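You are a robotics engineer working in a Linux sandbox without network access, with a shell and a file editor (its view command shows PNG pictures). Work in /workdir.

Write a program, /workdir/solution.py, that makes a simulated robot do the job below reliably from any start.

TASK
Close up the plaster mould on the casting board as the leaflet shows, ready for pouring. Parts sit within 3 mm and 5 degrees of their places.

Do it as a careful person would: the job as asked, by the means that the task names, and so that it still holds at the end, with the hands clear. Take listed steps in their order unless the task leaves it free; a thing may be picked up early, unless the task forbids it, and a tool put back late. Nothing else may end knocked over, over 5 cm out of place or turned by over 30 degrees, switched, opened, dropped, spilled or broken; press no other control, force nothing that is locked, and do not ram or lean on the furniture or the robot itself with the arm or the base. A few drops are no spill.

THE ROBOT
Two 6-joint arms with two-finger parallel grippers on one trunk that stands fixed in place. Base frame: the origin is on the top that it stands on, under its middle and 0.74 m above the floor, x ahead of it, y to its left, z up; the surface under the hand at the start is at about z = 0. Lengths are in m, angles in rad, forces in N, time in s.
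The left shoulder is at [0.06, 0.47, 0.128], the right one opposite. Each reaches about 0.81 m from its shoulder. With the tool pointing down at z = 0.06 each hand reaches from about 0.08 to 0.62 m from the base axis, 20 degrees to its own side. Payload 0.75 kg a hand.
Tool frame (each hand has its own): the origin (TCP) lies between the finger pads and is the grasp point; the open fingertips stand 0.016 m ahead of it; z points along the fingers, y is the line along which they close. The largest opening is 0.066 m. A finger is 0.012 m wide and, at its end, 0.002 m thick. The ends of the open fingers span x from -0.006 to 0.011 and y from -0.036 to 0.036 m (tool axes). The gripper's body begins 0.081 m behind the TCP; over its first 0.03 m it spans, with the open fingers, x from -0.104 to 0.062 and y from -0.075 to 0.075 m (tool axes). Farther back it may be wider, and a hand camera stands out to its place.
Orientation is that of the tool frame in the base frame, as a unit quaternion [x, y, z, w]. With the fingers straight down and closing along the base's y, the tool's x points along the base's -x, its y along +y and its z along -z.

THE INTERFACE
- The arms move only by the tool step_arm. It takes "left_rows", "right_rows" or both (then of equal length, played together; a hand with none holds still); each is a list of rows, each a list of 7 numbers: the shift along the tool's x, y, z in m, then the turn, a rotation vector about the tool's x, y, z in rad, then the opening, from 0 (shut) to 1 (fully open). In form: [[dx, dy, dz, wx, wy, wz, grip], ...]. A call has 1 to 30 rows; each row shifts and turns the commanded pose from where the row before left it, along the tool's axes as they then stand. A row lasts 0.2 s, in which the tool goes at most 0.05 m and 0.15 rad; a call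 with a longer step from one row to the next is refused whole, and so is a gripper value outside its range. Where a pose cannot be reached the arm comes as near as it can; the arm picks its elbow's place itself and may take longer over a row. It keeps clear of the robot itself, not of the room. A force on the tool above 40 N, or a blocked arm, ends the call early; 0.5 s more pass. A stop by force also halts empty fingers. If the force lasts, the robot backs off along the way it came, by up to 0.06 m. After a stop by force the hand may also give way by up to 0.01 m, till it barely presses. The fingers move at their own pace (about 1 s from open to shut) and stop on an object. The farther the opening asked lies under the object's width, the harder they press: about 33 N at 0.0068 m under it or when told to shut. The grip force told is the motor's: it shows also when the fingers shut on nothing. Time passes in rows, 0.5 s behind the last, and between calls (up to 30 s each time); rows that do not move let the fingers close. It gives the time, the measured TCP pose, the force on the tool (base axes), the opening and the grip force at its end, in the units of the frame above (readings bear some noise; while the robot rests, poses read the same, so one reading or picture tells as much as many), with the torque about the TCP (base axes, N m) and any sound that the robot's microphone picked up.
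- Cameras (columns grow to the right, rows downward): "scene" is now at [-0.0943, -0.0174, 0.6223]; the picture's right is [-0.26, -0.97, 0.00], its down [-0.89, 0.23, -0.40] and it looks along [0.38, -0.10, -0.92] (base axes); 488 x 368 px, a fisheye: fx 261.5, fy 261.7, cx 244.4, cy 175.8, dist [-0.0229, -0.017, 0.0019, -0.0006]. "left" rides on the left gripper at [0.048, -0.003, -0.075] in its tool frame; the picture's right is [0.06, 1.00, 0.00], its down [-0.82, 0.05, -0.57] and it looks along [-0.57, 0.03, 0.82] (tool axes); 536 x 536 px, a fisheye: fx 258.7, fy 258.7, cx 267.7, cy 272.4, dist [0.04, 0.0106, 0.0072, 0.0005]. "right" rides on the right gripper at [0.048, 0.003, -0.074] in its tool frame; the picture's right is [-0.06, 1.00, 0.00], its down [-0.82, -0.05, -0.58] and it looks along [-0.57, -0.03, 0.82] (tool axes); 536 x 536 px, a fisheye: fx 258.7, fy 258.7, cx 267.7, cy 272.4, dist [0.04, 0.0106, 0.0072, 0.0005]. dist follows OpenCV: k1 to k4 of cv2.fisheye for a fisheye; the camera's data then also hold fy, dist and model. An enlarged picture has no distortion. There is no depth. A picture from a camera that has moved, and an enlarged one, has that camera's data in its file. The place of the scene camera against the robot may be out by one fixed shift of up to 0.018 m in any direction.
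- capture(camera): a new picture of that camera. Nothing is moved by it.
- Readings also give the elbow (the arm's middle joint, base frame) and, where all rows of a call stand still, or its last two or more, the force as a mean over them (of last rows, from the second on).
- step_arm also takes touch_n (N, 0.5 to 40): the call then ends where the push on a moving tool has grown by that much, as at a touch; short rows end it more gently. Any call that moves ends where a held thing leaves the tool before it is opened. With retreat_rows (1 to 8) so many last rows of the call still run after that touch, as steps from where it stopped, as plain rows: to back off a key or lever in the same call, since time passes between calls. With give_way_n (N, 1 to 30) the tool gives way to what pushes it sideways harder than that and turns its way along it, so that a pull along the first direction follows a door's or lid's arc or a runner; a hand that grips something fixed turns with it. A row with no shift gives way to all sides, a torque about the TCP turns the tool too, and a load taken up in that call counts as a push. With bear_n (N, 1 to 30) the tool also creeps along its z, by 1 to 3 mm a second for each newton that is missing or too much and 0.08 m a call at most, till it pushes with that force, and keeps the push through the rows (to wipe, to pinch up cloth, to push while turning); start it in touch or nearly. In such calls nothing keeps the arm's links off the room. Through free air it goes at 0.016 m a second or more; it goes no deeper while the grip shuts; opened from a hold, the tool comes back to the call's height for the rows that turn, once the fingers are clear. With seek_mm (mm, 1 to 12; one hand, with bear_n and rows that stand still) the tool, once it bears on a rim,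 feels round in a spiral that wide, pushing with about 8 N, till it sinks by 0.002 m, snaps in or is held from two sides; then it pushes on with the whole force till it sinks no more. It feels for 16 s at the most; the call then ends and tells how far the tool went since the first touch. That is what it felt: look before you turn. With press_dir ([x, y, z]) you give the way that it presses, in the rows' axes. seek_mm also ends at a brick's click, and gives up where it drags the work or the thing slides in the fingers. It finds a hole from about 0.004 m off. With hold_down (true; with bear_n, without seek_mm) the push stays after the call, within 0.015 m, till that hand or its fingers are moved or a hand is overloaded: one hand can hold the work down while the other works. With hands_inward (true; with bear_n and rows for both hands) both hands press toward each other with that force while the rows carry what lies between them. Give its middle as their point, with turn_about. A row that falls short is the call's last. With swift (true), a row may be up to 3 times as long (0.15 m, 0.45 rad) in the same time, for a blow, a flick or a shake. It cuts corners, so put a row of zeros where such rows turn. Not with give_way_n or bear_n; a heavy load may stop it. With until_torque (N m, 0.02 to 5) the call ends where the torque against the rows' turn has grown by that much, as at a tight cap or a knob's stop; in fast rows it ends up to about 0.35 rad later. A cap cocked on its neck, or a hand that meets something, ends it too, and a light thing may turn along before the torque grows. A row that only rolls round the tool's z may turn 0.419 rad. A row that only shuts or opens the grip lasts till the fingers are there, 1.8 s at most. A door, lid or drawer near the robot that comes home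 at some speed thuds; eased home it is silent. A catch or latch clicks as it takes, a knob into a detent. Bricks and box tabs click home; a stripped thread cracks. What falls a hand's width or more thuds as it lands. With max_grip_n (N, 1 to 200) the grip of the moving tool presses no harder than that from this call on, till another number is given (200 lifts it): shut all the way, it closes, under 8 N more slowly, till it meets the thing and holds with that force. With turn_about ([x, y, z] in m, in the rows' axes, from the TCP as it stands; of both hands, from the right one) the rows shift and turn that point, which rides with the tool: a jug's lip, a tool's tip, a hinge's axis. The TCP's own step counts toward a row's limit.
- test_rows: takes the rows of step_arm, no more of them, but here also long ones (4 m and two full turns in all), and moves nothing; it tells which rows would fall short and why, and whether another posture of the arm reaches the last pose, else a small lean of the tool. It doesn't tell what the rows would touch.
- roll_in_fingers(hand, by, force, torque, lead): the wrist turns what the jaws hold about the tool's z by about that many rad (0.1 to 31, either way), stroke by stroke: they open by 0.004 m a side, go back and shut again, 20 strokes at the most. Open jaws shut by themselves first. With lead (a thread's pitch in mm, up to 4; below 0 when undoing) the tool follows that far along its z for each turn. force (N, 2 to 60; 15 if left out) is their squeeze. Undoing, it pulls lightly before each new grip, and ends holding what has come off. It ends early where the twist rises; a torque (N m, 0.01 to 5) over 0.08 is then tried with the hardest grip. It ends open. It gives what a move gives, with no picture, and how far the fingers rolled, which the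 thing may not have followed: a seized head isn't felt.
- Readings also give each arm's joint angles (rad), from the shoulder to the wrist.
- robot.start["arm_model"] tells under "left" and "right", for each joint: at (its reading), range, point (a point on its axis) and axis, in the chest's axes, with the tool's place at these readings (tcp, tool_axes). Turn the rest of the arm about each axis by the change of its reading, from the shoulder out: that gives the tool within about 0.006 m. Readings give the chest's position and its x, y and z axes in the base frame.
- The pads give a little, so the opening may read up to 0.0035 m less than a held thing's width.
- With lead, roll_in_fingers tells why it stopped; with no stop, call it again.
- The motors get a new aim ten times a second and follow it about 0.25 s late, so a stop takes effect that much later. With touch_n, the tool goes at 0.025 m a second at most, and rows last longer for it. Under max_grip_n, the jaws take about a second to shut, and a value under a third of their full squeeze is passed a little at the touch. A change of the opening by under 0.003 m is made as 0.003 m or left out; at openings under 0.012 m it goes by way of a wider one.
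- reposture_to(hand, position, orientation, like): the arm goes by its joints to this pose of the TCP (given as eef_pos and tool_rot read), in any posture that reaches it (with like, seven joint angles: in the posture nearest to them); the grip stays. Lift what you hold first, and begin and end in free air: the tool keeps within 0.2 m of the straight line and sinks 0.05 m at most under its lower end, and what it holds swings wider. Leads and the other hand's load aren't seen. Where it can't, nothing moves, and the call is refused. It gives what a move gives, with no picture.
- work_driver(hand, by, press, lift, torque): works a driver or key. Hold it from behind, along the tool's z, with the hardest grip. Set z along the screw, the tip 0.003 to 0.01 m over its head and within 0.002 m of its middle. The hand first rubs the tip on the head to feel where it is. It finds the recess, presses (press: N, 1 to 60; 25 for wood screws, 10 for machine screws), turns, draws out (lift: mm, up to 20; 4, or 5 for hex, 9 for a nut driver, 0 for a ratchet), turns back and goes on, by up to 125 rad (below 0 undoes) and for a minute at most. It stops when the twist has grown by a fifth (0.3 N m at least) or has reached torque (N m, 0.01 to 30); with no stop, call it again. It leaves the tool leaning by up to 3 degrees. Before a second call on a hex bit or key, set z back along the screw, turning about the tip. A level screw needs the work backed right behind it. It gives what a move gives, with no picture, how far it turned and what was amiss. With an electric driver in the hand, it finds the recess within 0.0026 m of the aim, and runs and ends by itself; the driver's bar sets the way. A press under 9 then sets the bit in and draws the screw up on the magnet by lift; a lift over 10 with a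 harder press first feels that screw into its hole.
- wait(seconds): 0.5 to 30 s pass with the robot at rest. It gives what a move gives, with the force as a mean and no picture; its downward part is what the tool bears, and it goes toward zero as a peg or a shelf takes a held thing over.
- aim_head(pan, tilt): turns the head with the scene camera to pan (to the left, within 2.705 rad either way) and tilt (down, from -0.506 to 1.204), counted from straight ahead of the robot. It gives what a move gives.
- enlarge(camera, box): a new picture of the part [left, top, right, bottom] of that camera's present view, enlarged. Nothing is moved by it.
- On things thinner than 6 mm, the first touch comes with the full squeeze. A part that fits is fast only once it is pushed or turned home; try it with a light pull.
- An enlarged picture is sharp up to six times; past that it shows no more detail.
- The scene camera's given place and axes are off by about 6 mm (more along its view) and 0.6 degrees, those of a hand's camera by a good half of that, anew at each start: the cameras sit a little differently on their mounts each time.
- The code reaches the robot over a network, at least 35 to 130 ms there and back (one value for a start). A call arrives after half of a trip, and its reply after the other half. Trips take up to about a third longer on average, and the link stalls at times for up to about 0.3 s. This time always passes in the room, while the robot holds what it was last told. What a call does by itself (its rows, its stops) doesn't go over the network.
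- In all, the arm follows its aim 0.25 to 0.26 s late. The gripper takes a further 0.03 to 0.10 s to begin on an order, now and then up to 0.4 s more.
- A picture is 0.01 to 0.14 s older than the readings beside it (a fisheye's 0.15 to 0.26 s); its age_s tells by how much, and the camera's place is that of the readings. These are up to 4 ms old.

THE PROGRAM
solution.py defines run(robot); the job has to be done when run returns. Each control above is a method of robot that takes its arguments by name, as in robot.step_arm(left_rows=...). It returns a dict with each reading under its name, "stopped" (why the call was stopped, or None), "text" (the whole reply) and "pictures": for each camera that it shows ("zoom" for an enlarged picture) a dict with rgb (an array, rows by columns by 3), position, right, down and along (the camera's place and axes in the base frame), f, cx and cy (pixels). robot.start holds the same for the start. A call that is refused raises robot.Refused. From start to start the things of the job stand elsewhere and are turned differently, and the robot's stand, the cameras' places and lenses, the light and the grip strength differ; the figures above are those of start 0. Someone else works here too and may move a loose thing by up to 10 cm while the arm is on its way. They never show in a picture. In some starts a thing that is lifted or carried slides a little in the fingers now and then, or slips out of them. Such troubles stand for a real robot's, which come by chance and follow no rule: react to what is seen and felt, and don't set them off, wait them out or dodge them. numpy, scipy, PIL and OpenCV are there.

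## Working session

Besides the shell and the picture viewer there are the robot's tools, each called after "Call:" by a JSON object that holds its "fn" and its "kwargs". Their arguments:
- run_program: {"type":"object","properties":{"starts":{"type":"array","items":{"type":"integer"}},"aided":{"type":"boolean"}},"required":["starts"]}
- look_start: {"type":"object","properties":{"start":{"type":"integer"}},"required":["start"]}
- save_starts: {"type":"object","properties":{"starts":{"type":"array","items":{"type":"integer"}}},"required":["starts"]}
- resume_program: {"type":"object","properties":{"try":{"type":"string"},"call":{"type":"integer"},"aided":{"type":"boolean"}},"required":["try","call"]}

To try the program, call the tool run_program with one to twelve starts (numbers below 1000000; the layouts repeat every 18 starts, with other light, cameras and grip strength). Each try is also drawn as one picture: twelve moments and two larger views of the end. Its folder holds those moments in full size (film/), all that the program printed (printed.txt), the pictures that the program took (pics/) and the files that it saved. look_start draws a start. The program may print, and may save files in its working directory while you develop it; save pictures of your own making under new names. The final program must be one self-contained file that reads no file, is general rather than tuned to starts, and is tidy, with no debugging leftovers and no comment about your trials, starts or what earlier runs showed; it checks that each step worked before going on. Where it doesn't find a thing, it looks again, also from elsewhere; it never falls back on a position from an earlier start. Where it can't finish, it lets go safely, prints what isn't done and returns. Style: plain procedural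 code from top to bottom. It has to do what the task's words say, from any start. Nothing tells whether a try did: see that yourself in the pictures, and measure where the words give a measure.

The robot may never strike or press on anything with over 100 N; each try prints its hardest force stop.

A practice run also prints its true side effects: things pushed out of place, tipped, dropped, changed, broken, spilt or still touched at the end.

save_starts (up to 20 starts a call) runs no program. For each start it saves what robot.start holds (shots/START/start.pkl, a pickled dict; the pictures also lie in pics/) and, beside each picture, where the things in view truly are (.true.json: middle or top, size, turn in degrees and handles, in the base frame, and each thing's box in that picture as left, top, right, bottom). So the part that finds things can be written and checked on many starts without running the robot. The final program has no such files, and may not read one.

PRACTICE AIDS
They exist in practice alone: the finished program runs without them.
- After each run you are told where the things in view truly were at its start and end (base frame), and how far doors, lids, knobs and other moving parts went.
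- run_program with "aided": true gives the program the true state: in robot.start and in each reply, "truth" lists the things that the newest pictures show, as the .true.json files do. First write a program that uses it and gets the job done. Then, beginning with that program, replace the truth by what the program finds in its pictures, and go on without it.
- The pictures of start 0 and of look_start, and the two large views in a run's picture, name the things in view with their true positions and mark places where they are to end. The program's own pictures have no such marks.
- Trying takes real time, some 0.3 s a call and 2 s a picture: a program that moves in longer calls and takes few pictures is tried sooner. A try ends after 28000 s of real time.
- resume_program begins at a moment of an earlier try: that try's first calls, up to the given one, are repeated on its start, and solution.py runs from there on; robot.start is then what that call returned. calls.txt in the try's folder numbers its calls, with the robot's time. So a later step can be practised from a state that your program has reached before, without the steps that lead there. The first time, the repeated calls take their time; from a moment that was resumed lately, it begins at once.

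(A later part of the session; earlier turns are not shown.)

```bash
cd /workdir && ls && wc -l src/*.py && cat build.sh && tail -60 runs/033_start8/log.txt
```

```text
__pycache__
build.sh
c1.py
c2.py
c3.py
c4.py
c5.py
c6.py
c7.py
c8.py
core.py
core_old.py
dev.py
dropper.py
ed.py
exp_j.py
exp_rows.py
exp_w.py
final.py
geo.py
h1.py
hooks.py
lay.py
m1.py
m2.py
m3.py
m4.py
m5.py
m6.py
main_dev.py
main_drop.py
mont.py
p1.py
p2.py
p3.py
p4.py
pics
q1.py
q2.py
q3.py
r1.py
r2.py
r3.py
r4.py
res.sh
runs
shots
slips.py
solution.py
src
src_c3
src_c4
src_c5
start0
summ.sh
sv.py
t1.py
tmp
viz.py
   87 src/00_head.py
  173 src/10_shapes.py
   43 src/15_hand.py
  241 src/20_vision.py
   64 src/30_kin.py
  215 src/40_move.py
  303 src/50_look.py
  213 src/60_plan.py
  190 src/70_handle.py
  102 src/90_run.py
 1631 total
#!/bin/bash
cd /workdir; cat src/*.py > core.py; grep -v '#DEV$' core.py > final.py
[196 370s 187] still foot 0.79 100 1.0 [ 1.2  1.  -0.6  0.1  0.2 -0. ]
[196 370s 187] still left half 0.83 326 1.0 [-0.7 -1.1 -1.4  0.  -0.3 -0.3]
[196 370s 187] still right half 0.76 321 0.98 [-0.6  1.1 -1.2 -0.4 -0.1  0.1]
[196 370s 187] still frame 0.86 587 0.84 [ 0.2  0.3  0.8  0.2 -0.5  0. ]
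[196 370s 187] still collar 0.78 242 0.97 [ 0.7  1.  -0.7 -0.3  0.1 -0. ]
[196 370s 187] still sieve 0.62 161 0.81 [-0.   0.2 -1.4  0.1 -0.3  0. ]
[196 370s 187] still beaker 0.82 192 0.8 [ 0.7 -0.4  0.  -0.1  0.2 -0. ]
[196 370s 187] travel left 2 -24.6 [100. 100.]
[199 377s 190] sight 40 ['board'] 0.91 644 [ 0.2 -0.1 -0.2  0.1  0.1  0.1] col 0.69
[199 377s 190] sight 41 ['foot'] 0.83 106 [-0.2 -0.2 -0.3 -0.   0.   0. ] col 0.6
[199 377s 190] placed foot [-27.8  27.2  32.  177.9  -3.8 -19.5]
[199 377s 190] truth foot [0.112 0.028 0.01 ] 141 tilt 13 err [ -24.8   -7.3   22.   -59.8 -157.4    7.5]
[199 377s 190] sits foot 38.9 20.0 167.4
[199 377s 190] travel left 2 -22.9 [ 97.6 100. ]
[200 383s 191] SETBACK the foot is out of reach
[201 383s 192] still foot 0.79 100 1.0 [ 1.5  1.1 -0.5  0.1  0.2 -0. ]
[201 383s 192] still left half 0.83 328 1.0 [-0.7 -1.1 -1.3  0.  -0.3 -0.3]
[201 383s 192] still right half 0.74 313 0.98 [-0.5  1.1 -1.2 -0.3 -0.1  0.1]
[201 383s 192] still frame 0.86 588 0.84 [ 0.2  0.3  0.8  0.2 -0.5  0. ]
[201 383s 192] still collar 0.78 242 0.97 [ 0.7  1.  -0.6 -0.3  0.1  0. ]
[201 383s 192] still sieve 0.62 161 0.81 [-0.1  0.2 -1.4  0.  -0.3  0. ]
[201 383s 192] still beaker 0.82 192 0.8 [ 0.7 -0.4  0.1 -0.1  0.2 -0. ]
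[201 383s 192] travel left 2 -24.0 [100. 100.]
[204 390s 194] sight 42 ['board'] 0.92 639 [ 0.2 -0.4 -0.3 -0.   0.2  0. ] col 0.69
[204 390s 195] sight 43 ['foot'] 0.84 107 [ 0.  -0.  -0.2 -0.1 -0.   0. ] col 0.63
[204 390s 195] placed foot [-27.8  27.2  31.9 177.8  -3.8 -19.5]
[204 390s 195] truth foot [0.112 0.028 0.01 ] 141 tilt 13 err [ -24.8   -7.3   21.9  -59.8 -157.4    7.6]
[204 390s 195] sits foot 38.9 19.9 167.5
[204 390s 195] travel left 2 -23.0 [ 97.8 100. ]
[205 395s 196] SETBACK the foot is out of reach
[206 395s 196] still foot 0.78 99 1.0 [ 1.5  1.2 -0.4  0.1  0.2 -0. ]
[206 395s 196] still left half 0.83 327 1.0 [-0.7 -1.1 -1.3  0.  -0.3 -0.3]
[206 395s 196] still right half 0.76 320 0.98 [-0.6  1.1 -1.3 -0.3 -0.   0.1]
[206 395s 197] still frame 0.86 589 0.84 [ 0.2  0.3  0.8  0.2 -0.5  0. ]
[206 395s 197] still collar 0.79 245 0.97 [ 0.7  1.  -0.7 -0.3  0.1 -0. ]
[206 395s 197] still sieve 0.64 164 0.81 [-0.2  0.2 -1.3  0.  -0.3  0. ]
[206 395s 197] still beaker 0.82 191 0.8 [ 0.7 -0.4  0.1 -0.1  0.2 -0. ]
[206 395s 197] travel left 2 -24.0 [100. 100.]
[209 402s 199] sight 44 ['board'] 0.91 638 [ 0.3 -0.3 -0.2 -0.   0.1 -0. ] col 0.7
[209 402s 199] sight 45 ['foot'] 0.83 106 [ 0.1 -0.1 -0.2  0.1 -0.3 -0. ] col 0.6
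[209 402s 199] placed foot [-27.8  27.2  31.7 178.   -3.8 -19.1]
[209 402s 199] truth foot [0.112 0.028 0.01 ] 141 tilt 13 err [ -24.8   -7.3   21.7  -59.9 -157.6    7.4]
[209 402s 199] sits foot 38.8 19.7 167.7
[209 402s 199] travel left 2 -23.1 [ 97.6 100. ]
[210 408s 200] SETBACK the foot is out of reach
[211 408s 201] still foot 0.79 100 1.0 [ 1.5  1.2 -0.4  0.1  0.2 -0. ]
[211 408s 201] still left half 0.83 328 1.0 [-0.7 -1.1 -1.4  0.  -0.3 -0.3]
[211 408s 201] still right half 0.75 316 0.98 [-0.5  1.1 -1.2 -0.3 -0.1  0.1]
[211 408s 201] still frame 0.85 586 0.84 [ 0.2  0.3  0.7  0.2 -0.5  0. ]
[211 408s 201] still collar 0.77 241 0.97 [ 0.7  1.  -0.6 -0.3  0.1  0. ]
[211 408s 201] still sieve 0.63 162 0.81 [-0.1  0.2 -1.4  0.  -0.3  0. ]
[211 408s 201] still beaker 0.82 193 0.8 [ 0.7 -0.4  0.  -0.1  0.2 -0. ]
[211 408s 201] travel left 2 -24.5 [100. 100.]
[214 415s 203] sight 46 ['board'] 0.92 644 [ 0.4 -0.2  0.1  0.   0.2  0. ] col 0.67
[214 415s 204] sight 47 ['foot'] 0.82 106 [ 0.1  0.1  0.4 -0.  -0.   0. ] col 0.8
[214 415s 204] placed foot [-27.6  27.3  32.1 178.   -3.8 -19. ]
[214 415s 204] truth foot [0.112 0.028 0.01 ] 141 tilt 13 err [ -24.6   -7.2   22.1  -59.9 -157.7    7.4]
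[214 415s 204] sits foot 38.8 20.1 167.8
[214 415s 204] travel left 2 -23.6 [ 97.3 100. ]
[215 420s 205] SETBACK the foot is out of reach
```

```bash
cd /workdir && cat src/00_head.py src/10_shapes.py src/15_hand.py
```

```text
"""Close up the plaster mould: foot piece, left half, right half, keeper frame, collar, sieve.

The head camera finds the things on the table. Each arm then measures its own errors against the
board with its hand camera, which also guides every grasp, guides every placing and checks the result.
"""
from types import SimpleNamespace

import cv2
import numpy as np
from scipy.optimize import least_squares
from scipy.spatial.transform import Rotation

MM = 0.001
DEG = np.pi / 180
UP = np.array([0.0, 0.0, 1.0])


class Setback(Exception):
    """Something went wrong that a fresh look and another attempt may put right."""


# ---------------------------------------------------------------- poses (4 x 4, single or stacked)

inverse = np.linalg.inv


def joined(turn, place):
    place = np.asarray(place, float)
    T = np.zeros((*np.broadcast_shapes(turn.shape[:-2], place.shape[:-1]), 4, 4))
    T[..., :3, :3], T[..., :3, 3], T[..., 3, 3] = turn, place, 1
    return T


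def about(axis, angle):
    return Rotation.from_rotvec(np.multiply.outer(angle, np.eye(3)[axis])).as_matrix()


def pose(place=(0, 0, 0), turn=(0, 0, 0)):
    return joined(Rotation.from_rotvec(turn).as_matrix(), place)


def upright(x, y, z=0.0, yaw=0.0):
    return joined(about(2, yaw), (x, y, z))


def carried(T, points):
    return points @ T[:3, :3].T + T[:3, 3]


def raised(T, by):
    return joined(T[..., :3, :3], T[..., :3, 3] + by * UP)


def backed(T, by):
    return joined(T[..., :3, :3], T[..., :3, 3] - by * T[..., :3, 2])


def moved(T, step):
    """T shifted by step[:3] and turned by step[3:] about its own origin, along the outer axes."""
    return joined(Rotation.from_rotvec(step[..., 3:]).as_matrix() @ T[:3, :3], T[:3, 3] + step[..., :3])


def about_point(step, pivot):
    """The motion that turns by step[3:] about the pivot and shifts by step[:3]."""
    return moved(pose(pivot), step) @ pose(-pivot)


def gap(A, B):
    """The step that moves A onto B."""
    turn = Rotation.from_matrix(B[..., :3, :3] @ np.swapaxes(A[..., :3, :3], -1, -2)).as_rotvec()
    return np.concatenate([B[..., :3, 3] - A[..., :3, 3], turn], axis=-1)


def yaw_of(T):
    return np.arctan2(T[..., 1, 0] - T[..., 0, 1], T[..., 0, 0] + T[..., 1, 1])


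def tilt_of(T):
    return np.arccos(np.clip(T[2, 2], -1, 1))


def wrapped(angle):
    return (angle + np.pi) % (2 * np.pi) - np.pi


def norm(v):
    return np.linalg.norm(v, axis=-1)

# ---------------------------------------------------------------- shapes (drawn in mm)

def line(a, b):
    a, b = np.array(a, float), np.array(b, float)
    n = max(1, round(norm(b - a) / 2.5))
    along = (np.arange(n)[:, None] + 0.5) / n
    return np.c_[(a + along * (b - a)) * MM, np.tile((b - a) / norm(b - a), (n, 1))]


def chain(*corners):
    return np.vstack([line(a, b) for a, b in zip(corners, corners[1:])])


def oblong(x0, x1, y0, y1, z):
    return chain((x0, y0, z), (x1, y0, z), (x1, y1, z), (x0, y1, z), (x0, y0, z))


def block(x0, x1, y0, y1, z0, z1):
    posts = [line((x, y, z0), (x, y, z1)) for x in (x0, x1) for y in (y0, y1)]
    return np.vstack([oblong(x0, x1, y0, y1, z0), oblong(x0, x1, y0, y1, z1), *posts])


def arc(radius, z, reach=np.pi):
    n = max(16, round(radius * reach))
    a = ((np.arange(n) + 0.5) / n * 2 - 1) * reach
    return np.c_[radius * MM * np.cos(a), radius * MM * np.sin(a), np.full(n, z * MM), -np.sin(a), np.cos(a), 0 * a]


def off_box(x, y, z, x0, x1, y0, y1, z0, z1):
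    """How far points lie outside a box; below 0 inside."""
    flat = np.maximum(np.maximum(x0 - x, x - x1), np.maximum(y0 - y, y - y1))
    return np.maximum(flat, np.maximum(z0 - z, z - z1))


def off_drum(r, z, radius, z0, z1):
    return np.maximum(r - radius, np.maximum(z0 - z, z - z1))


def off_board(x, y, z):
    x, y = np.abs(x), np.abs(y)
    rails = np.maximum(off_box(x, y, z, 45, 55.2, -99, 75.2, 0, 21.4), 0.6 * (z - 21.4) - 0.8 * (x - 48))
    plate = np.minimum(off_box(x, y, z, -99, 65, -99, 100, 0, 12), off_box(x, y, z, -99, 11.6, -99, 122, 0, 4))
    return np.minimum(np.minimum(plate, rails), off_drum(np.hypot(x, y), z, np.minimum(6, 25.4 - z), 0, 21.4))


def off_half(x, y, z):
    r = np.hypot(x, y)
    body = np.minimum(off_box(x, y, z, 0, 36, -44, 44, 0, 78), off_box(x, y, z, 0, 42, -40, 40, 0, 41.5))
    bore = np.interp(z, (18.5, 18.6, 29.5, 70.9, 71), (25, 17.5, 22, 23.8, 27))
    return np.maximum(body, bore - r)


def off_frame(x, y, z):
    x, y = np.abs(x), np.abs(y)
    window = np.minimum(36.6 - x, 44.6 - y) + np.maximum(np.abs(z - 7) - 4.5, 0)
    bars = np.maximum(off_box(x, y, z, -99, 46.6, -99, 54.6, 0, 14), window)
    return np.minimum(bars, off_box(x, y, z, 42, 76, -99, 10.6, 0, 14))


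def off_foot(x, y, z):
    r = np.hypot(x, y)
    drum = np.minimum(off_drum(r, z, np.minimum(24, 41 - z), 0, 18), off_drum(r, z, np.minimum(14, 32.5 - z), 0, 22))
    return np.maximum(drum, -off_drum(r, z, 6.5, -9, 11))


def off_collar(x, y, z):
    r = np.hypot(x, y)
    drum = np.minimum(off_drum(r, z, 29, 6.5, 26), off_drum(r, z, np.minimum(26, 24.5 + z), 0, 26))
    return np.maximum(drum, np.maximum(20.4, z - 3.6) - r)


def off_sieve(x, y, z):
    r = np.hypot(x, y)
    drum = np.minimum(off_drum(r, z, 27, 8, 34), off_drum(r, z, np.minimum(19.5, 18 + z), 0, 34))
    return np.maximum(drum, -off_drum(r, z, 24, 11, 99))


def off_leaflet(x, y, z):
    return np.maximum(off_box(x, y, z, 0, 188, -210, 210, 0, 265), 0.514 * z - 0.857 * x)


def off_stand(x, y, z):
    """The head's pole and the feet of the two arms."""
    pole = np.minimum(off_drum(np.hypot(x, y), z, 50, 0, 60), off_drum(np.hypot(x + 0.3 * (z - 60), y), z, 32, 0, 600))
    x, y = np.abs(x - 60), np.abs(np.abs(y) - 470)
    plate = off_drum(np.maximum(np.maximum(x, y), 0.707 * (x + y)), z, 102, 0, 20)
    return np.minimum(np.minimum(pole, plate), off_drum(np.hypot(x, y), z, 66, 0, 165))


def off_keep_out(x, y, z):
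    """The space round the feet of the arms that the robot refuses to enter."""
    x, y = x - 60, 470 - np.abs(y)
    return off_drum(np.hypot(np.maximum(x + 0.05 * y - 56, 0), np.maximum(y + 0.19 * x - 54, 0)), z, 51, -99, 92)


def board_edges():
    edges = [block(-65, 65, -100, 100, 0, 12), arc(6, 12), arc(4, 21.4)]
    for s in (1, -1):
        section = [(45 * s, 12), (45 * s, 17.4), (48 * s, 21.4), (55.2 * s, 21.4), (55.2 * s, 12)]
        edges += [line((x, -75.2, z), (x, 75.2, z)) for x, z in section]
        edges += [chain(*[(x, y, z) for x, z in section + section[:1]]) for y in (-75.2, 75.2)]
        edges.append(chain((-11.6, 100 * s, 4), (-11.6, 122 * s, 4), (11.6, 122 * s, 4), (11.6, 100 * s, 4)))
    return np.vstack(edges) * [0.994, 0.994, 1, 1, 1, 1]


def half_edges():
    section = [(44, 0), (25, 0), (25, 18.5), (17.5, 18.5), (22, 29.5), (23.8, 71), (27, 71), (27, 78), (44, 78)]
    edges = [line((36, -44, 78), (36, 44, 78)), block(36, 42, -40, 40, 0, 41.5)]
    edges += [arc(r, z, np.pi / 2) for r, z in ((25, 0), (17.5, 18.5), (23.8, 71), (27, 78))]
    for s in (1, -1):
        edges.append(chain(*[(0, s * y, z) for y, z in section + section[:1]]))
        edges.append(chain((0, 44 * s, 0), (36, 44 * s, 0), (36, 44 * s, 78), (0, 44 * s, 78)))
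    return np.vstack(edges)


def frame_edges():
    edges = [block(-46.6, 46.6, -54.6, 54.6, 0, 14), oblong(-39.1, 39.1, -47.1, 47.1, 14),
             oblong(-36.6, 36.6, -44.6, 44.6, 11.5), oblong(-36.6, 36.6, -44.6, 44.6, 2.5),
             block(46.6, 76, -10.6, 10.6, 0, 14), block(-76, -46.6, -10.6, 10.6, 0, 14)]
    edges = np.vstack(edges)
    seam = (np.abs(np.abs(edges[:, 0]) - 46.6 * MM) < 1e-6) & (np.abs(edges[:, 1]) < 10.5 * MM)
    return edges[~seam]


def make_shape(off, edges, colour, low, high, drums=(), yaws=(0,), tipped=()):
    """A solid: distance function, sharp edges, round walls, colour, skin points and the yaws that look unlike.

    Its stances are the ways it can lie on the table, grouped by the quarter turns that it takes to right it."""
    low, high, edges = np.array(low, float), np.array(high, float), np.vstack(edges)
    cloud = np.random.default_rng(0).uniform(low, high, (60000, 3))
    skin, middle = cloud[np.abs(off(*cloud.T) + 0.8) < 0.8][:400] * MM, (low + high) / 2 * MM
    turns = [Rotation.from_euler("xy", group, degrees=True).as_matrix() for group in ([(0, 0)], *tipped)]
    stances = [joined(R, np.outer(np.abs(R[:, 2]) @ (high - low) / 2 * MM, UP) - R @ middle) for R in turns]
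    return SimpleNamespace(
        off=lambda p: off(p[..., 0] / MM, p[..., 1] / MM, p[..., 2] / MM) * MM,
        edges=edges, drums=drums, colour=colour, skin=skin, yaws=np.array(yaws) * DEG, round=len(yaws) == 1,
        middle=middle, radius=norm(high - low) / 2 * MM, stances=stances)


SIDE_OR_TOP = ([(0, 90)], [(0, 180)])
SHAPES = {
    "board": make_shape(off_board, [board_edges()], "wood", (-65, -122, 0), (65, 122, 22), [(6, 12, 19.4)],
                        range(-90, 90, 6)),
    "foot": make_shape(off_foot, [arc(24, 0), arc(24, 17), arc(14, 18), arc(10.5, 22), arc(6.5, 0)], "white",
                       (-24, -24, 0), (24, 24, 22), [(24, 0, 17)], tipped=SIDE_OR_TOP),
    "half": make_shape(off_half, [half_edges()], "white", (0, -44, 0), (42, 44, 78), (), range(0, 360, 10),
                       tipped=([(0, 90), (90, 0), (-90, 0)], [(0, -90), (0, 180)])),
    "frame": make_shape(off_frame, [frame_edges()], "red", (-76, -55, 0), (76, 55, 14), (), range(0, 180, 6)),
    "collar": make_shape(off_collar, [arc(29, 26), arc(29, 6.5), arc(22.4, 26), arc(20.4, 24), arc(20.4, 0), arc(26, 1.5)],
                         "white", (-29, -29, 0), (29, 29, 26), [(29, 6.5, 26)], tipped=SIDE_OR_TOP),
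    "sieve": make_shape(off_sieve, [arc(27, 34), arc(24, 34), arc(27, 8), arc(18, 11.2), arc(18, 0)], "green",
                        (-27, -27, 0), (27, 27, 34), [(27, 8, 34)], tipped=SIDE_OR_TOP),
    "beaker": make_shape(lambda x, y, z: off_drum(np.hypot(x, y), z, 34.4, 0, 95), [arc(35, 95), arc(30.5, 95)], "white",
                         (-35, -35, 0), (35, 35, 95), [(34.5, 60, 95)]),
    "leaflet": make_shape(off_leaflet, [chain((0, -210, 0), (0, 210, 0), (159, 210, 265), (159, -210, 265), (0, -210, 0))],
                          "white", (0, -210, 0), (188, 210, 265), (), range(-40, 41, 4)),
    "stand": SimpleNamespace(off=lambda p: off_stand(*np.moveaxis(p, -1, 0) / MM) * MM, middle=np.zeros(3), radius=0.7),
}


def kind_of(name):
    return name.split()[-1]


def shape_of(name):
    return SHAPES[kind_of(name)]


def turns_to_right(name, T):
    face_down = kind_of(name) == "half" and T[2, 0] > 0.7
    return min(round(tilt_of(T) / (90 * DEG)) + face_down, len(shape_of(name).stances) - 1)


def off_fingers(x, y, z, opening):
    back = 16 - z
    y = np.abs(y) - opening / 2
    wide = np.abs(x - 2.5) - np.minimum(5.5 + 0.37 * back, 32)
    thick = np.maximum(np.minimum(0.09 * back, 4) - y, y - np.minimum(1.5 + 0.4 * back, 27))
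    return np.maximum(np.maximum(0.94 * wide, 0.93 * thick), np.maximum(-back, back - 96))


def finger_shape(opening):
    """The fingers and their slide as something that hides other things from the hand's camera."""
    def off(p):
        x, y, z = p[..., 0] / MM, p[..., 1] / MM, p[..., 2] / MM
        return (np.minimum(off_fingers(x, y, z, opening / MM), off_box(x, y, z, -20, 24, -77, 77, -100, -78)) - 1.2) * MM
    return SimpleNamespace(off=off, middle=np.array([0, 0, -0.05]), radius=0.1)


def fingertip_shape(opening):
    """The edges of the fingertips that the hand's camera sees."""
    y = opening / MM / 2
    edges = [part for s in (1, -1) for part in (
        np.repeat(line((7.66, s * y, 16), (-2.66, s * y, 16)), 3, axis=0),
        line((-2.66, s * y, 16), (-16.24, s * (y + 3.76), -24)),
        line((7.66, s * (y + 1.3), 16), (15, s * (y + 6.75), -9)))]
    return SimpleNamespace(edges=np.vstack(edges), drums=(), skin=np.zeros((0, 3)), middle=np.zeros(3), radius=0,
                           off=lambda p: np.ones(p.shape[:-1]))


def hand_balls():
    """Points on the shut fingers and the gripper's body, the radii that they stand for, and how they move on opening."""
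    balls = []
    for back in (0.5, 4, 8, 13, 19, 26, 34, 44, 56, 66, 80):
        wide, inner, outer = min(5.5 + 0.37 * back, 32), min(0.09 * back, 4), min(1.5 + 0.4 * back, 27)
        balls += [(2.5 + a * wide, s * y, 16 - back, 0, s) for a in (-1, 0, 1) for s in (1, -1) for y in (inner, outer)]
    balls += [(x, y, -88, 13, 0) for x in (-6, 16) for y in np.linspace(-66, 66, 7)]
    balls += [(52, 0, -80, 14, 0), (38, 0, -86, 8, 0), (-45, 0, -122, 20, 0), (-10, 0, -120, 34, 0)]
    balls += [(x, y, z, 17, 0) for x, z in ((-93, -110), (-72, -120)) for y in (-9, 9)]
    balls += [(0, 0, z, 36, 0) for z in (-150, -175, -200)]
    balls = np.array(balls)
    return balls[:, :3] * MM, balls[:, 3] * MM, np.outer(balls[:, 4], (0, 0.5, 0))


HAND_POINTS, HAND_RADII, HAND_SIDES = hand_balls()
```

```bash
cd /workdir && cat src/20_vision.py src/30_kin.py
```

```text
# ---------------------------------------------------------------- pictures

def ramp(x, zero, one):
    return np.clip((x - zero) / (one - zero), 0, 1)


def make_view(picture):
    """A picture with its lens and the place of its camera as the robot reads it."""
    U, _, V = np.linalg.svd(np.array([picture["right"], picture["down"], picture["along"]], float).T)
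    read = pose(picture["position"])
    read[:3, :3] = U @ V
    rgb = cv2.GaussianBlur(np.asarray(picture["rgb"], np.float32), (0, 0), 0.8)
    return SimpleNamespace(rgb=rgb, read=read, place=read, dist=picture.get("dist"), maps={},
                           focal=np.array([picture["f"], picture.get("fy", picture["f"])]),
                           centre=np.array([picture["cx"], picture["cy"]]) - 0.5, table=None)


def tints(rgb):
    logs = np.log(rgb + 6)
    return logs[..., 0] - logs[..., 1], logs[..., 2] - logs[..., 1]


def table_colour(view):
    """The blue of the table in this camera; all other colours are judged against it."""
    pixels = project(view, np.mgrid[0:0.4:0.01, -0.45:0.45:0.01, 0:1].reshape(3, -1).T)
    colours = sample(view.rgb, pixels[in_picture(view, pixels)])
    u, v = tints(colours)
    return np.median(colours[v - u >= np.median(v - u)], axis=0)


def colour_map(view, colour):
    """How much each pixel looks like this material, from 0 to 1."""
    if colour not in view.maps:
        u, v = (tint - of_table for tint, of_table in zip(tints(view.rgb), tints(view.table)))
        bright = view.rgb.max(axis=2) / view.table.max()
        pale = np.maximum(ramp(u - v, 0.17, 0.29), ramp(view.rgb.min(axis=2) / view.table.max(), 1.3, 1.6))
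        view.maps[colour] = {
            "wood": lambda: ramp(v, -0.36, -0.5) * ramp(u, 0.12, 0.25) * ramp(u, 0.8, 0.65),
            "red": lambda: ramp(u, 0.5, 0.75) * ramp(v, -0.62, -0.48) * ramp(bright, 0.4, 0.6),
            "green": lambda: ramp(u, -0.02, -0.18) * ramp(v, -0.15, -0.3),
            "white": lambda: pale * ramp(v, -0.55, -0.42) * ramp(u, 0.55, 0.42) * ramp(bright, 0.6, 1),
        }[colour]().astype(np.float32)
    return view.maps[colour]


def project(view, points):
    p = (points - view.place[:3, 3]) @ view.place[:3, :3]
    if view.dist is None:
        scale = 1 / np.maximum(p[..., 2], 1e-3)
    else:
        r = np.hypot(p[..., 0], p[..., 1]) + 1e-9
        angle = np.minimum(np.arctan2(r, p[..., 2]), 1.6)
        scale = angle * np.polyval([*view.dist[::-1], 1], angle ** 2) / r
    return p[..., :2] * scale[..., None] * view.focal + view.centre


def in_picture(view, pixels):
    height, width = view.rgb.shape[:2]
    inside = (pixels > 3).all(axis=-1) & (pixels < [width - 4, height - 4]).all(axis=-1)
    if view.dist is not None:
        inside &= np.linalg.norm(pixels - view.centre, axis=-1) < 0.53 * width
    return inside


def sample(image, pixels):
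    flat = pixels.reshape(-1, 2).astype(np.float32)
    padded = np.resize(flat, (-(-len(flat) // 512), 512, 2))
    values = cv2.remap(image, padded, None, cv2.INTER_LINEAR, borderMode=cv2.BORDER_REPLICATE)
    return values.reshape(-1, *image.shape[2:])[:len(flat)].reshape(*pixels.shape[:-1], *image.shape[2:])


def edge_pixels(view, points, ways):
    """Where edge points show, and the unit vector across the edge there."""
    pixels = project(view, points)
    along = project(view, points + 1e-4 * ways) - pixels
    along /= np.linalg.norm(along, axis=-1, keepdims=True) + 1e-12
    return pixels, along[..., ::-1] * [-1, 1]


def in_sight(points, eye, bodies):
    """Which points no body hides from the eye."""
    seen = np.ones(len(points), bool)
    for shape, T in bodies:
        local = carried(inverse(T), points)
        ray = carried(inverse(T), eye) - local
        length = np.linalg.norm(ray, axis=1)
        ray /= length[:, None]
        nearest = ((shape.middle - local) * ray).sum(axis=1)
        chord = shape.radius ** 2 - ((shape.middle - local) ** 2).sum(axis=1) + nearest ** 2
        half = np.sqrt(np.maximum(chord, 0))
        first, last = np.maximum(nearest - half, 0.8 * MM), np.minimum(nearest + half, length - 0.008)
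        test = np.flatnonzero(seen & (chord > 0) & (last > first))
        far = first[test, None] + (last - first)[test, None] * np.linspace(0, 1, 56) ** 1.5
        seen[test] = shape.off(local[test, None] + far[..., None] * ray[test, None]).min(axis=1) > -0.05 * MM
    return seen


def outline(view, bodies, hiders=()):
    """The edges of the bodies that this view shows: points and their directions."""
    eye, found = view.place[:3, 3], []
    for shape, T in bodies:
        edges, (x, y, _) = [shape.edges], carried(inverse(T), eye)
        for radius, low, high in shape.drums:
            spread = np.arccos(min(1, radius * MM / max(np.hypot(x, y), 1e-6)))
            for a in np.arctan2(y, x) + np.array([spread, -spread]):
                rim = (radius * np.cos(a), radius * np.sin(a))
                edges.append(line((*rim, low), (*rim, high)))
        edges = np.vstack(edges)
        found.append(np.c_[carried(T, edges[:, :3]), edges[:, 3:] @ T[:3, :3].T])
    edges = np.vstack(found)
    edges = edges[in_picture(view, project(view, edges[:, :3]))]
    return edges[in_sight(edges[:, :3], eye, [*bodies, *hiders])]


def find_edges(view, pixels, across, reach):
    """Offset of the nearest clear edge across each model edge, and how clear it is (0 to 1)."""
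    step = max(0.5, reach / 16)
    offsets = np.arange(-reach - 2 * step, reach + 2.01 * step, step)
    track = pixels[:, None] + offsets[:, None] * across[:, None]
    along = across[:, None, ::-1] * [1, -1]
    profile = sum(sample(view.rgb, track + k * along) for k in (-2, 0, 2)) / 3
    slope = np.linalg.norm(profile[:, 2:] - profile[:, :-2], axis=2) / (2 * step)
    inner, offsets = slope[:, 1:-1], offsets[2:-2]
    peaks = (inner >= slope[:, :-2]) & (inner > slope[:, 2:]) & (inner > 2)
    merit = peaks * np.sqrt(np.minimum(inner, 40)) * np.exp(-0.5 * (offsets / (0.6 * reach)) ** 2)
    rows, best = np.arange(len(pixels)), merit.argmax(axis=1)
    a, b, c = (slope[rows, best + k] for k in range(3))
    fine = np.clip(0.5 * (a - c) / (a - 2 * b + c - 1e-9), -1, 1)
    return offsets[best] + step * fine, np.minimum(b / 12, 1) * (merit[rows, best] > 0)


def fit_edges(views, edges_in, pivot, spread, start=np.zeros(6), reaches=(6, 4, 3, 2.5, 2, 2)):
    """Move a model so that its edges lie on those of the views.

    edges_in(view, motion) gives the model's visible edges; spread is what is expected of each part
    of the step. Gives the motion, the share of edges found and how well the step is known."""
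    step, prior = np.array(start, float), np.diag(1 / np.square(spread))
    for turn, reach in enumerate(reaches):
        motion = about_point(step, pivot)
        if turn in (0, len(reaches) // 2):
            models = [edges_in(view, motion) for view in views]
            models = [(carried(inverse(motion), e[:, :3]), e[:, 3:] @ motion[:3, :3]) for e in models]
        known, pull, hits, count = prior.copy(), -prior @ step, 0, 0
        for view, (points, ways) in zip(views, models):
            if not len(points):
                continue
            points = carried(motion, points)
            pixels, across = edge_pixels(view, points, ways @ motion[:3, :3].T)
            offset, clear = find_edges(view, pixels, across, reach)
            rate = np.stack([((project(view, points + 1e-5 * e) - pixels) * across).sum(axis=1) / 1e-5
                             for e in np.eye(3)], axis=1)
            slack = 0.35 + 0.15 * MM * np.linalg.norm(rate, axis=1)
            weight = clear / (1 + (offset / np.maximum(0.3 * reach, slack)) ** 2) ** 2 / (3 * slack) ** 2
            J = np.c_[rate, np.cross(points - pivot - step[:3], rate)]
            known += J.T @ (J * weight[:, None])
            pull += J.T @ (weight * offset)
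            hits += ((np.abs(offset) < 2 * slack) & (clear > 0.25)).sum()
            count += len(points)
        step += np.linalg.solve(known, pull)
    return SimpleNamespace(step=step, motion=about_point(step, pivot), share=hits / max(count, 1), hits=hits,
                           known=known)


def slopes(view, blur):
    if blur not in view.maps:
        soft = cv2.GaussianBlur(view.rgb, (0, 0), blur)
        dx, dy = cv2.Sobel(soft, -1, 1, 0) * blur / 8, cv2.Sobel(soft, -1, 0, 1) * blur / 8
        view.maps[blur] = np.dstack([(dx * dx).sum(axis=2), 2 * (dx * dy).sum(axis=2), (dy * dy).sum(axis=2)])
    return view.maps[blur]


def likeness(view, edges, patches, turns, shifts, blur):
    """For many trial poses at once: how well edges and coloured patches match the view."""
    def place(points):
        return points @ turns.transpose(0, 2, 1) + shifts[:, None]
    pixels, n = edge_pixels(view, place(edges[:, :3]), edges[:, 3:] @ turns.transpose(0, 2, 1))
    s = sample(slopes(view, blur), pixels)
    across = s[..., 0] * n[..., 0] ** 2 + s[..., 1] * n[..., 0] * n[..., 1] + s[..., 2] * n[..., 1] ** 2
    clear = np.sqrt(np.maximum(across - 2 * (s[..., 0] + s[..., 2] - across), 0))
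    merit = (clear / (clear + 10) * in_picture(view, pixels)).mean(axis=1)
    total = max(1, sum(len(points) for _, points in patches))
    for colour, points in patches:
        merit += 0.5 * sample(colour_map(view, colour), project(view, place(points))).sum(axis=1) / total
    return merit


def patches_of(view, bodies, hiders, most=120):
    """Points of the bodies that must show their colour in this view."""
    patches = []
    for shape, T in bodies:
        points = carried(T, shape.skin[:most])
        points = points[in_picture(view, project(view, points))]
        others = [body for body in (*bodies, *hiders) if body[1] is not T]
        points = points[in_sight(points, view.place[:3, 3], others)]
        if len(points):
            patches.append((shape.colour, points))
    return patches


def colour_share(view, shape, T, hiders):
    """How much of the body shows its own colour."""
    patches = patches_of(view, [(shape, T)], hiders)
    return sample(colour_map(view, shape.colour), project(view, patches[0][1])).mean() if patches else 0


def search_pose(view, edges, patches, pivot, spread, rng):
    """A wide random search for the step that brings a model onto the view."""
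    edges = edges[rng.permutation(len(edges))[:200]]
    distance = np.median(np.linalg.norm(edges[:, :3] - view.place[:3, 3], axis=1))
    lever = np.median(np.linalg.norm(edges[:, :3] - pivot, axis=1))
    width = view.focal[0] * max(max(spread[:3]), max(spread[3:]) * lever) / distance
    steps = rng.normal(size=(600, 6)) * spread
    steps[0] = 0
    for scale in (0.5, 0.35, 0.25, 0.18, 0.12, 0.08, 0.05, 0.03):
        blur = min((1, 2, 4, 7), key=lambda b: abs(b - 0.4 * scale * width))
        turns = Rotation.from_rotvec(steps[:, 3:]).as_matrix()
        merit = likeness(view, edges, patches, turns, pivot + steps[:, :3] - turns @ pivot, blur)
        merit -= 0.004 * np.square(steps / spread).sum(axis=1)
        best = steps[np.argsort(-merit)[:16]]
        drift = rng.normal(size=(240, 16)) @ (best - best.mean(axis=0)) / 5
        steps = np.r_[best, best[rng.integers(16, size=240)] + drift + rng.normal(size=(240, 6)) * spread * scale / 2]
    return best[0]


def locate(views, bodies, hiders, pivot, spread, search=True, tries=1):
    """Fit the bodies, as one rigid group, to the views."""
    def edges_in(view, motion):
        return outline(view, [(shape, motion @ T) for shape, T in bodies], hiders)
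    spread = np.array(spread, float)
    best = fit_edges(views, edges_in, pivot, spread)
    edges = outline(views[0], bodies, hiders)
    if search and len(edges) >= 10:
        patches = patches_of(views[0], bodies, hiders)
        for seed in range(tries):
            start = search_pose(views[0], edges, patches, pivot, spread, np.random.default_rng(seed))
            fit = fit_edges(views, edges_in, pivot, spread, start)
            if fit.share > best.share:
                best = fit
    return best



# ---------------------------------------------------------------- arm geometry

UPPER_ARM, FOREARM, HAND = 0.3059, 0.300, 0.1997
ELBOW_SET = np.arctan2(0.06, 0.3)
INWARD_SWING = 1.343            # farther in, the shoulder meets its own stand
FULL_OPENING = 0.066
SHUT = 0.0012                   # fingers nearer together than this hold nothing
CHAIN_TO_TOOL = np.array([[0.0, 0, 1], [0, 1, 0], [-1, 0, 0]])
FINGERS_DOWN = np.diag([-1.0, 1, -1])


def elbow_at(arm, q):
    return arm.shoulder + UPPER_ARM * (about(2, q[..., 0]) @ about(1, q[..., 1] + ELBOW_SET))[..., 2]


def forward(arm, q):
    """The tool's pose at the joint angles q, as the robot reckons it."""
    fore = about(2, q[..., 0]) @ about(1, q[..., 1] + q[..., 2] - np.pi / 2)
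    turn = fore @ about(0, q[..., 3]) @ about(1, q[..., 4]) @ about(0, q[..., 5]) @ CHAIN_TO_TOOL
    return joined(turn, elbow_at(arm, q) + FOREARM * fore[..., 0] + HAND * turn[..., 2])


def joints_for(arm, T):
    x, y, z = (T[..., :3, 3] - HAND * T[..., :3, 2] - arm.shoulder).T
    reach = np.sqrt(x * x + y * y + z * z)
    at_shoulder = np.arccos(np.clip((UPPER_ARM ** 2 + reach ** 2 - FOREARM ** 2) / (2 * UPPER_ARM * reach), -1, 1))
    bend = np.arccos(np.clip((reach ** 2 - UPPER_ARM ** 2 - FOREARM ** 2) / (2 * UPPER_ARM * FOREARM), -1, 1))
    q0, q1, q2 = np.arctan2(y, x), np.arctan2(np.hypot(x, y), z) - at_shoulder - ELBOW_SET, bend + ELBOW_SET
    R = about(1, np.pi / 2 - q1 - q2) @ about(2, -q0) @ T[..., :3, :3] @ CHAIN_TO_TOOL.T
    return np.stack([q0, q1, q2, np.arctan2(R[..., 1, 0], -R[..., 2, 0]), np.arccos(np.clip(R[..., 0, 0], -1, 1)),
                     np.arctan2(R[..., 0, 1], R[..., 0, 2])], axis=-1)


def joint_room(arm, q):
    """Angle left before the nearest joint limit or a stretched joint, scaled to the swing's."""
    inward, q = -arm.side * q[..., 0], q.T
    return np.min([INWARD_SWING - inward, inward + 0.9, (q[1] + 1.7) / 2, (1.15 - q[1]) / 2, (q[2] - 0.6) / 3,
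                   (3.0 - q[2]) / 2, (2.6 - abs(q[3])) / 2, (q[4] - 0.2) / 3, (2.15 - q[4]) / 2,
                   (2.95 - abs(q[5])) / 3], axis=0)


# An arm's errors are 18 numbers: the place of its foot, its joints' zeros and the place of its camera.
ERROR_SIZES = np.r_[[12 * MM] * 2, 4 * MM, [0.3 * DEG] * 2, 1 * DEG, [1.5 * DEG] * 3, [3 * DEG] * 3,
                    [3.5 * MM] * 3, [0.4 * DEG] * 3]


def tool_at(arm, q, errors):
    """Where the tool truly is when the joints read q."""
    return about_point(errors[:6], arm.shoulder) @ forward(arm, q + errors[6:12])


def eye_at(arm, q, errors):
    return tool_at(arm, q, errors) @ moved(arm.mount, errors[12:])


def joints_at(arm, T):
    """What the joints read when the tool truly is at T."""
    return joints_for(arm, inverse(about_point(arm.errors[:6], arm.shoulder)) @ T) - arm.errors[6:12]


def tool_of(arm):
    return tool_at(arm, arm.q, arm.errors)
```

```bash
cd /workdir && cat src/40_move.py
```

```text
# ---------------------------------------------------------------- moving an arm

JITTER = np.array([1.4, 2, 2.5, 4, 4, 5]) * 1e-3    # joint errors too small to be worth turning back for


def play(arm, q):
    """How far each joint's aim must lead before friction lets the joint follow."""
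    reach = norm((backed(forward(arm, q), HAND)[:3, 3] - arm.shoulder)[:2])
    return np.array([5, 2 + 22 * reach, 7, 2.5, 1, 4.5]) * 1e-3


def take_readings(arm, reply):
    turn = Rotation.from_quat(reply[arm.name + "_tool_rot"]).as_matrix()
    arm.q, arm.width = joints_for(arm, joined(turn, reply[arm.name + "_eef_pos"])), reply[arm.name + "_width"]


def make_arm(start, name, side):
    shoulder = np.add(start["arm_model"][name]["point"][1], start["chest position"])
    arm = SimpleNamespace(name=name, side=side, shoulder=shoulder, errors=np.zeros(18),
                          sag=np.zeros(6), slack=np.zeros(6), held=None, grip=None, span=None, table=None,
                          fumbles=0, measured=False, parked=False)
    take_readings(arm, start)
    arm.aim, arm.opening = arm.q, min(arm.width, FULL_OPENING)
    arm.mount = inverse(forward(arm, arm.q)) @ make_view(start["pictures"][name]).read
    return arm


def send(cell, arm, aims):
    """Lead the arm's aim through these joint angles, one row each."""
    poses = forward(arm, np.array([arm.aim, *aims]))
    rows = [[*map(float, row), arm.opening / FULL_OPENING] for row in gap(np.eye(4), inverse(poses[:-1]) @ poses[1:])]
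    arm.parked = False
    for first in range(0, len(rows), 30):
        reply = cell.robot.step_arm(**{arm.name + "_rows": rows[first:first + 30]})
        arm.aim = aims[:first + 30][-1]
        take_readings(arm, reply)
        if arm.held:
            cell.things[arm.held] = tool_of(arm) @ arm.grip
        if reply["stopped"] or "out of reach" in reply["text"]:
            arm.aim, arm.sag, arm.slack = arm.q, np.zeros(6), np.zeros(6)
            note("HALT", reply["stopped"], [l for l in reply["text"].split("\n") if "reach" in l or "stopped" in l])  #DEV
            raise Setback(f"the {arm.name} arm was stopped: {reply['stopped'] or 'out of reach'}")


def follow(cell, arm, poses):
    """Send the tool through these true poses in free air, and learn from where it ends."""
    aims, start, last = [], arm.q, arm.q
    for q in joints_at(arm, poses):
        moving = np.abs(q - last) > JITTER
        arm.slack, last = np.where(moving, np.sign(q - last) * play(arm, q), arm.slack), np.where(moving, q, last)
        aims.append(q + arm.sag + arm.slack)
    send(cell, arm, aims)
    trace(arm, start, q)  #DEV
    arm.sag = arm.sag + (q - arm.q) * (0.9 if np.abs(arm.q - start).max() > 0.08 else 0.6)


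def go_straight(cell, arm, T, stride=0.012):
    step = gap(tool_of(arm), T)
    n = 1 + int(max(norm(step[:3]) / stride, norm(step[3:]) / 0.07))
    follow(cell, arm, moved(tool_of(arm), np.outer(np.arange(1, n + 1) / n, step)))


def nudge(cell, arm, shift, trend):
    """Shift the tool a little, as part of a move by trend.

    The arm follows shifts finely and turns coarsely, so the aim turns only when a big joint has to turn back."""
    change, later = (joints_at(arm, pose(by) @ tool_of(arm)) - arm.q for by in (shift, trend))
    big, start = np.arange(6) < 3, arm.q
    turning = big & (change * arm.slack <= 0) & (change * later > 0) & (np.abs(later) > JITTER)
    slack = np.where(turning, np.sign(change) * play(arm, arm.q), arm.slack)
    aim = arm.aim + slack - arm.slack
    wrist = backed(forward(arm, aim + change * big * (change * slack > 0)), HAND)[:3, 3]
    arm.slack = slack
    send(cell, arm, [joints_for(arm, backed(joined(forward(arm, aim)[:3, :3], wrist), -HAND))])
    trace(arm, start, start + change)  #DEV
    return turning.any()


def ease(cell, arm, first, last, stride, steer=True, give_up=4.5 * MM):
    """Take the held part, or else the tool, along a line in short steps till it is at the end or is held back.

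    Unless steered it is left to whatever guides it. Gives how far short of the end it is."""
    def here():
        return tool_of(arm) @ arm.grip if arm.held else tool_of(arm)
    if steer and norm(gap(here(), first)[3:]) > 0.7 * DEG:
        go_straight(cell, arm, first @ inverse(here()) @ tool_of(arm))
    way, lag = gap(first, last)[:3] / norm(gap(first, last)[:3]), 0
    for _ in range(60):
        before = gap(here(), last)[:3]
        if before @ way < 0.4 * MM or lag > give_up:
            break
        aside, ahead = (before - (before @ way) * way) * steer, np.clip(before @ way, 0.8 * MM, stride)
        turned = nudge(cell, arm, ahead * way + 0.7 * aside, (before @ way) * way + aside)
        done = (before - gap(here(), last)[:3]) @ way
        lag = lag / 2 if done > 0.7 * ahead else lag + (ahead - done) * (0.5 if turned else 1)
        if lag < MM and steer:
            arm.sag = arm.aim - arm.q - arm.slack
        note("ease", int(steer), int(turned), fmt(gap(last, here())), round(lag * 1000, 1), cell_force(arm))  #DEV
    return gap(here(), last)[:3] @ way


def relax(cell, arm):
    """Stop pushing: aim at where the tool is."""
    arm.slack = np.zeros(6)
    send(cell, arm, [arm.q + arm.sag])


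def set_opening(cell, arm, opening):
    if opening != arm.opening:
        arm.opening = opening
        send(cell, arm, [arm.aim] * 2)


# ---------------------------------------------------------------- keeping clear

def clearances(cell, arm, poses, opening, spare=(), grip=None):
    """Room round the hand, the forearm and a held part at each tool pose: to firm things, to all others."""
    def placed(points, poses):
        return points @ poses[:, :3, :3].transpose(0, 2, 1) + poses[:, None, :3, 3]
    hand, q = HAND_POINTS + np.multiply.outer(opening, HAND_SIDES), joints_at(arm, poses)
    loose = (off_keep_out(*np.moveaxis(placed(hand, forward(arm, q)), -1, 0) / MM) * MM - HAND_RADII).min(axis=1)
    load = np.zeros((0, 3)) if grip is None else carried(grip, shape_of(arm.held).skin[:150])
    wrists = backed(poses, HAND)[:, None, :3, 3]
    forearms = wrists + (elbow_at(arm, q)[:, None] - wrists) * np.linspace(0.1, 0.6, 5)[:, None]
    points = np.hstack([placed(hand, poses), placed(load, poses), forearms])
    radii = np.r_[HAND_RADII + 0.05 * (0.016 - HAND_POINTS[:, 2]), [MM] * len(load), [0.045] * 5]
    firm = (points[..., 2] - radii).min(axis=1)
    for name, T in cell.things.items():
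        if name in spare or name == arm.held:
            continue
        shape = shape_of(name)
        near = norm(points - carried(T, shape.middle)) < shape.radius + radii + 0.05
        room = np.full(near.shape, 0.1)
        room[near] = shape.off(carried(inverse(T), points[near])) - np.broadcast_to(radii, near.shape)[near]
        if name == "board" or name in cell.seated:
            firm = np.minimum(firm, room.min(axis=1))
        else:
            loose = np.minimum(loose, room.min(axis=1))
    return firm, loose


def station(arm, T):
    """A tool pose as wrist place, yaw and lean: lines between such keep a held part upright and in reach."""
    q, turn = joints_for(arm, T), T[:3, :3] @ FINGERS_DOWN
    yaw = q[0] - q[5] + wrapped(yaw_of(turn) - q[0] + q[5])
    lean = Rotation.from_matrix(about(2, -yaw) @ turn).as_rotvec()
    return np.r_[backed(T, HAND)[:3, 3], yaw, lean[:2]]


def poses_at(stations):
    leans = Rotation.from_rotvec(np.c_[stations[:, 4:], np.zeros(len(stations))]).as_matrix()
    return backed(joined(about(2, stations[:, 3]) @ leans @ FINGERS_DOWN, stations[:, :3]), -HAND)


def leg(a, b, stride):
    """Tool poses along the line between two stations."""
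    change = b - a
    n = 1 + int(max((norm(change[:3]) + HAND * norm(change[4:])) / stride, norm(change[3:]) / (4 * stride)))
    return poses_at(a + np.outer(np.arange(1, n + 1) / n, change))


def routes(a, b, low):
    """Ways from station a to b, the short ones first; with a load (low) also the low ones."""
    rng, found = np.random.default_rng(0), [[a, b]]
    tops = poses_at(np.array([a, b]))[:, 2, 3]
    for k in range(400):
        height, share = rng.uniform(tops.min(), max(0.24, tops.max())), rng.uniform(0.15, 0.85)
        first, last = (np.r_[c[:2], c[2] + max(height - top, 0), c[3:]] for c, top in zip((a, b), tops))
        middle = first + np.r_[[share] * 3, [rng.uniform(0, 1)] * 3] * (last - first)
        middle[:2] += rng.normal(size=2) * 0.07
        first, last = (c + rng.choice([0, 0, 0.5]) * (middle - c) * [1, 1, 0, 1, 1, 1] for c in (first, last))
        found.append([a, first, last, b] if k < 30 else [a, first, middle, last, b])

    def cost(route):
        way = poses_at(np.array(route))[:, :3, 3]
        heights = (way[1:, 2] + way[:-1, 2]) / 2
        return norm(np.diff(way, axis=0)) @ (1 + low * 25 * heights) + 0.02 * len(route)
    return sorted(found, key=cost)


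def travel(cell, arm, T, margin=0.016, leeway=0.006):
    """Go to T by a way that keeps this margin to everything known, less the leeway if need be."""
    def room(poses):
        return np.minimum(*clearances(cell, arm, poses, max(arm.width, arm.opening), grip=arm.grip))
    ends = np.array([tool_of(arm), T])
    at_ends, reach = room(ends), min(0.025, joint_room(arm, joints_at(arm, ends)).min() - 0.005)
    best, least = None, np.inf
    for route in routes(station(arm, ends[0]), station(arm, T), arm.held is not None):
        poses = np.vstack([leg(a, b, 0.012) for a, b in zip(route, route[1:])])
        if joint_room(arm, joints_at(arm, poses)).min() < reach:
            continue
        allowed = at_ends - MM + 0.2 * norm(poses[:, None, :3, 3] - ends[:, :3, 3])
        lack = (np.minimum(allowed.min(axis=1), margin) - room(poses)).max()
        if lack < least:
            best, least = route, lack
        if lack <= 0:
            break
    note("travel", arm.name, None if best is None else len(best), round(least * 1000, 1), (at_ends * 1000).round(1))  #DEV
    if least > leeway:
        raise Setback(f"no clear way for the {arm.name} arm")
    for a, b in zip(best, best[1:]):
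        if norm(b - a) > MM:
            follow(cell, arm, leg(station(arm, tool_of(arm)), b, 0.015 if arm.held else 0.022))


def parking_place(arm):
    return joined(FINGERS_DOWN, (0.29, 0.47 * arm.side, 0.25))


def park(cell, arm):
    if not arm.parked:
        travel(cell, arm, parking_place(arm), 0.03, 0.04)
        arm.parked = True
```

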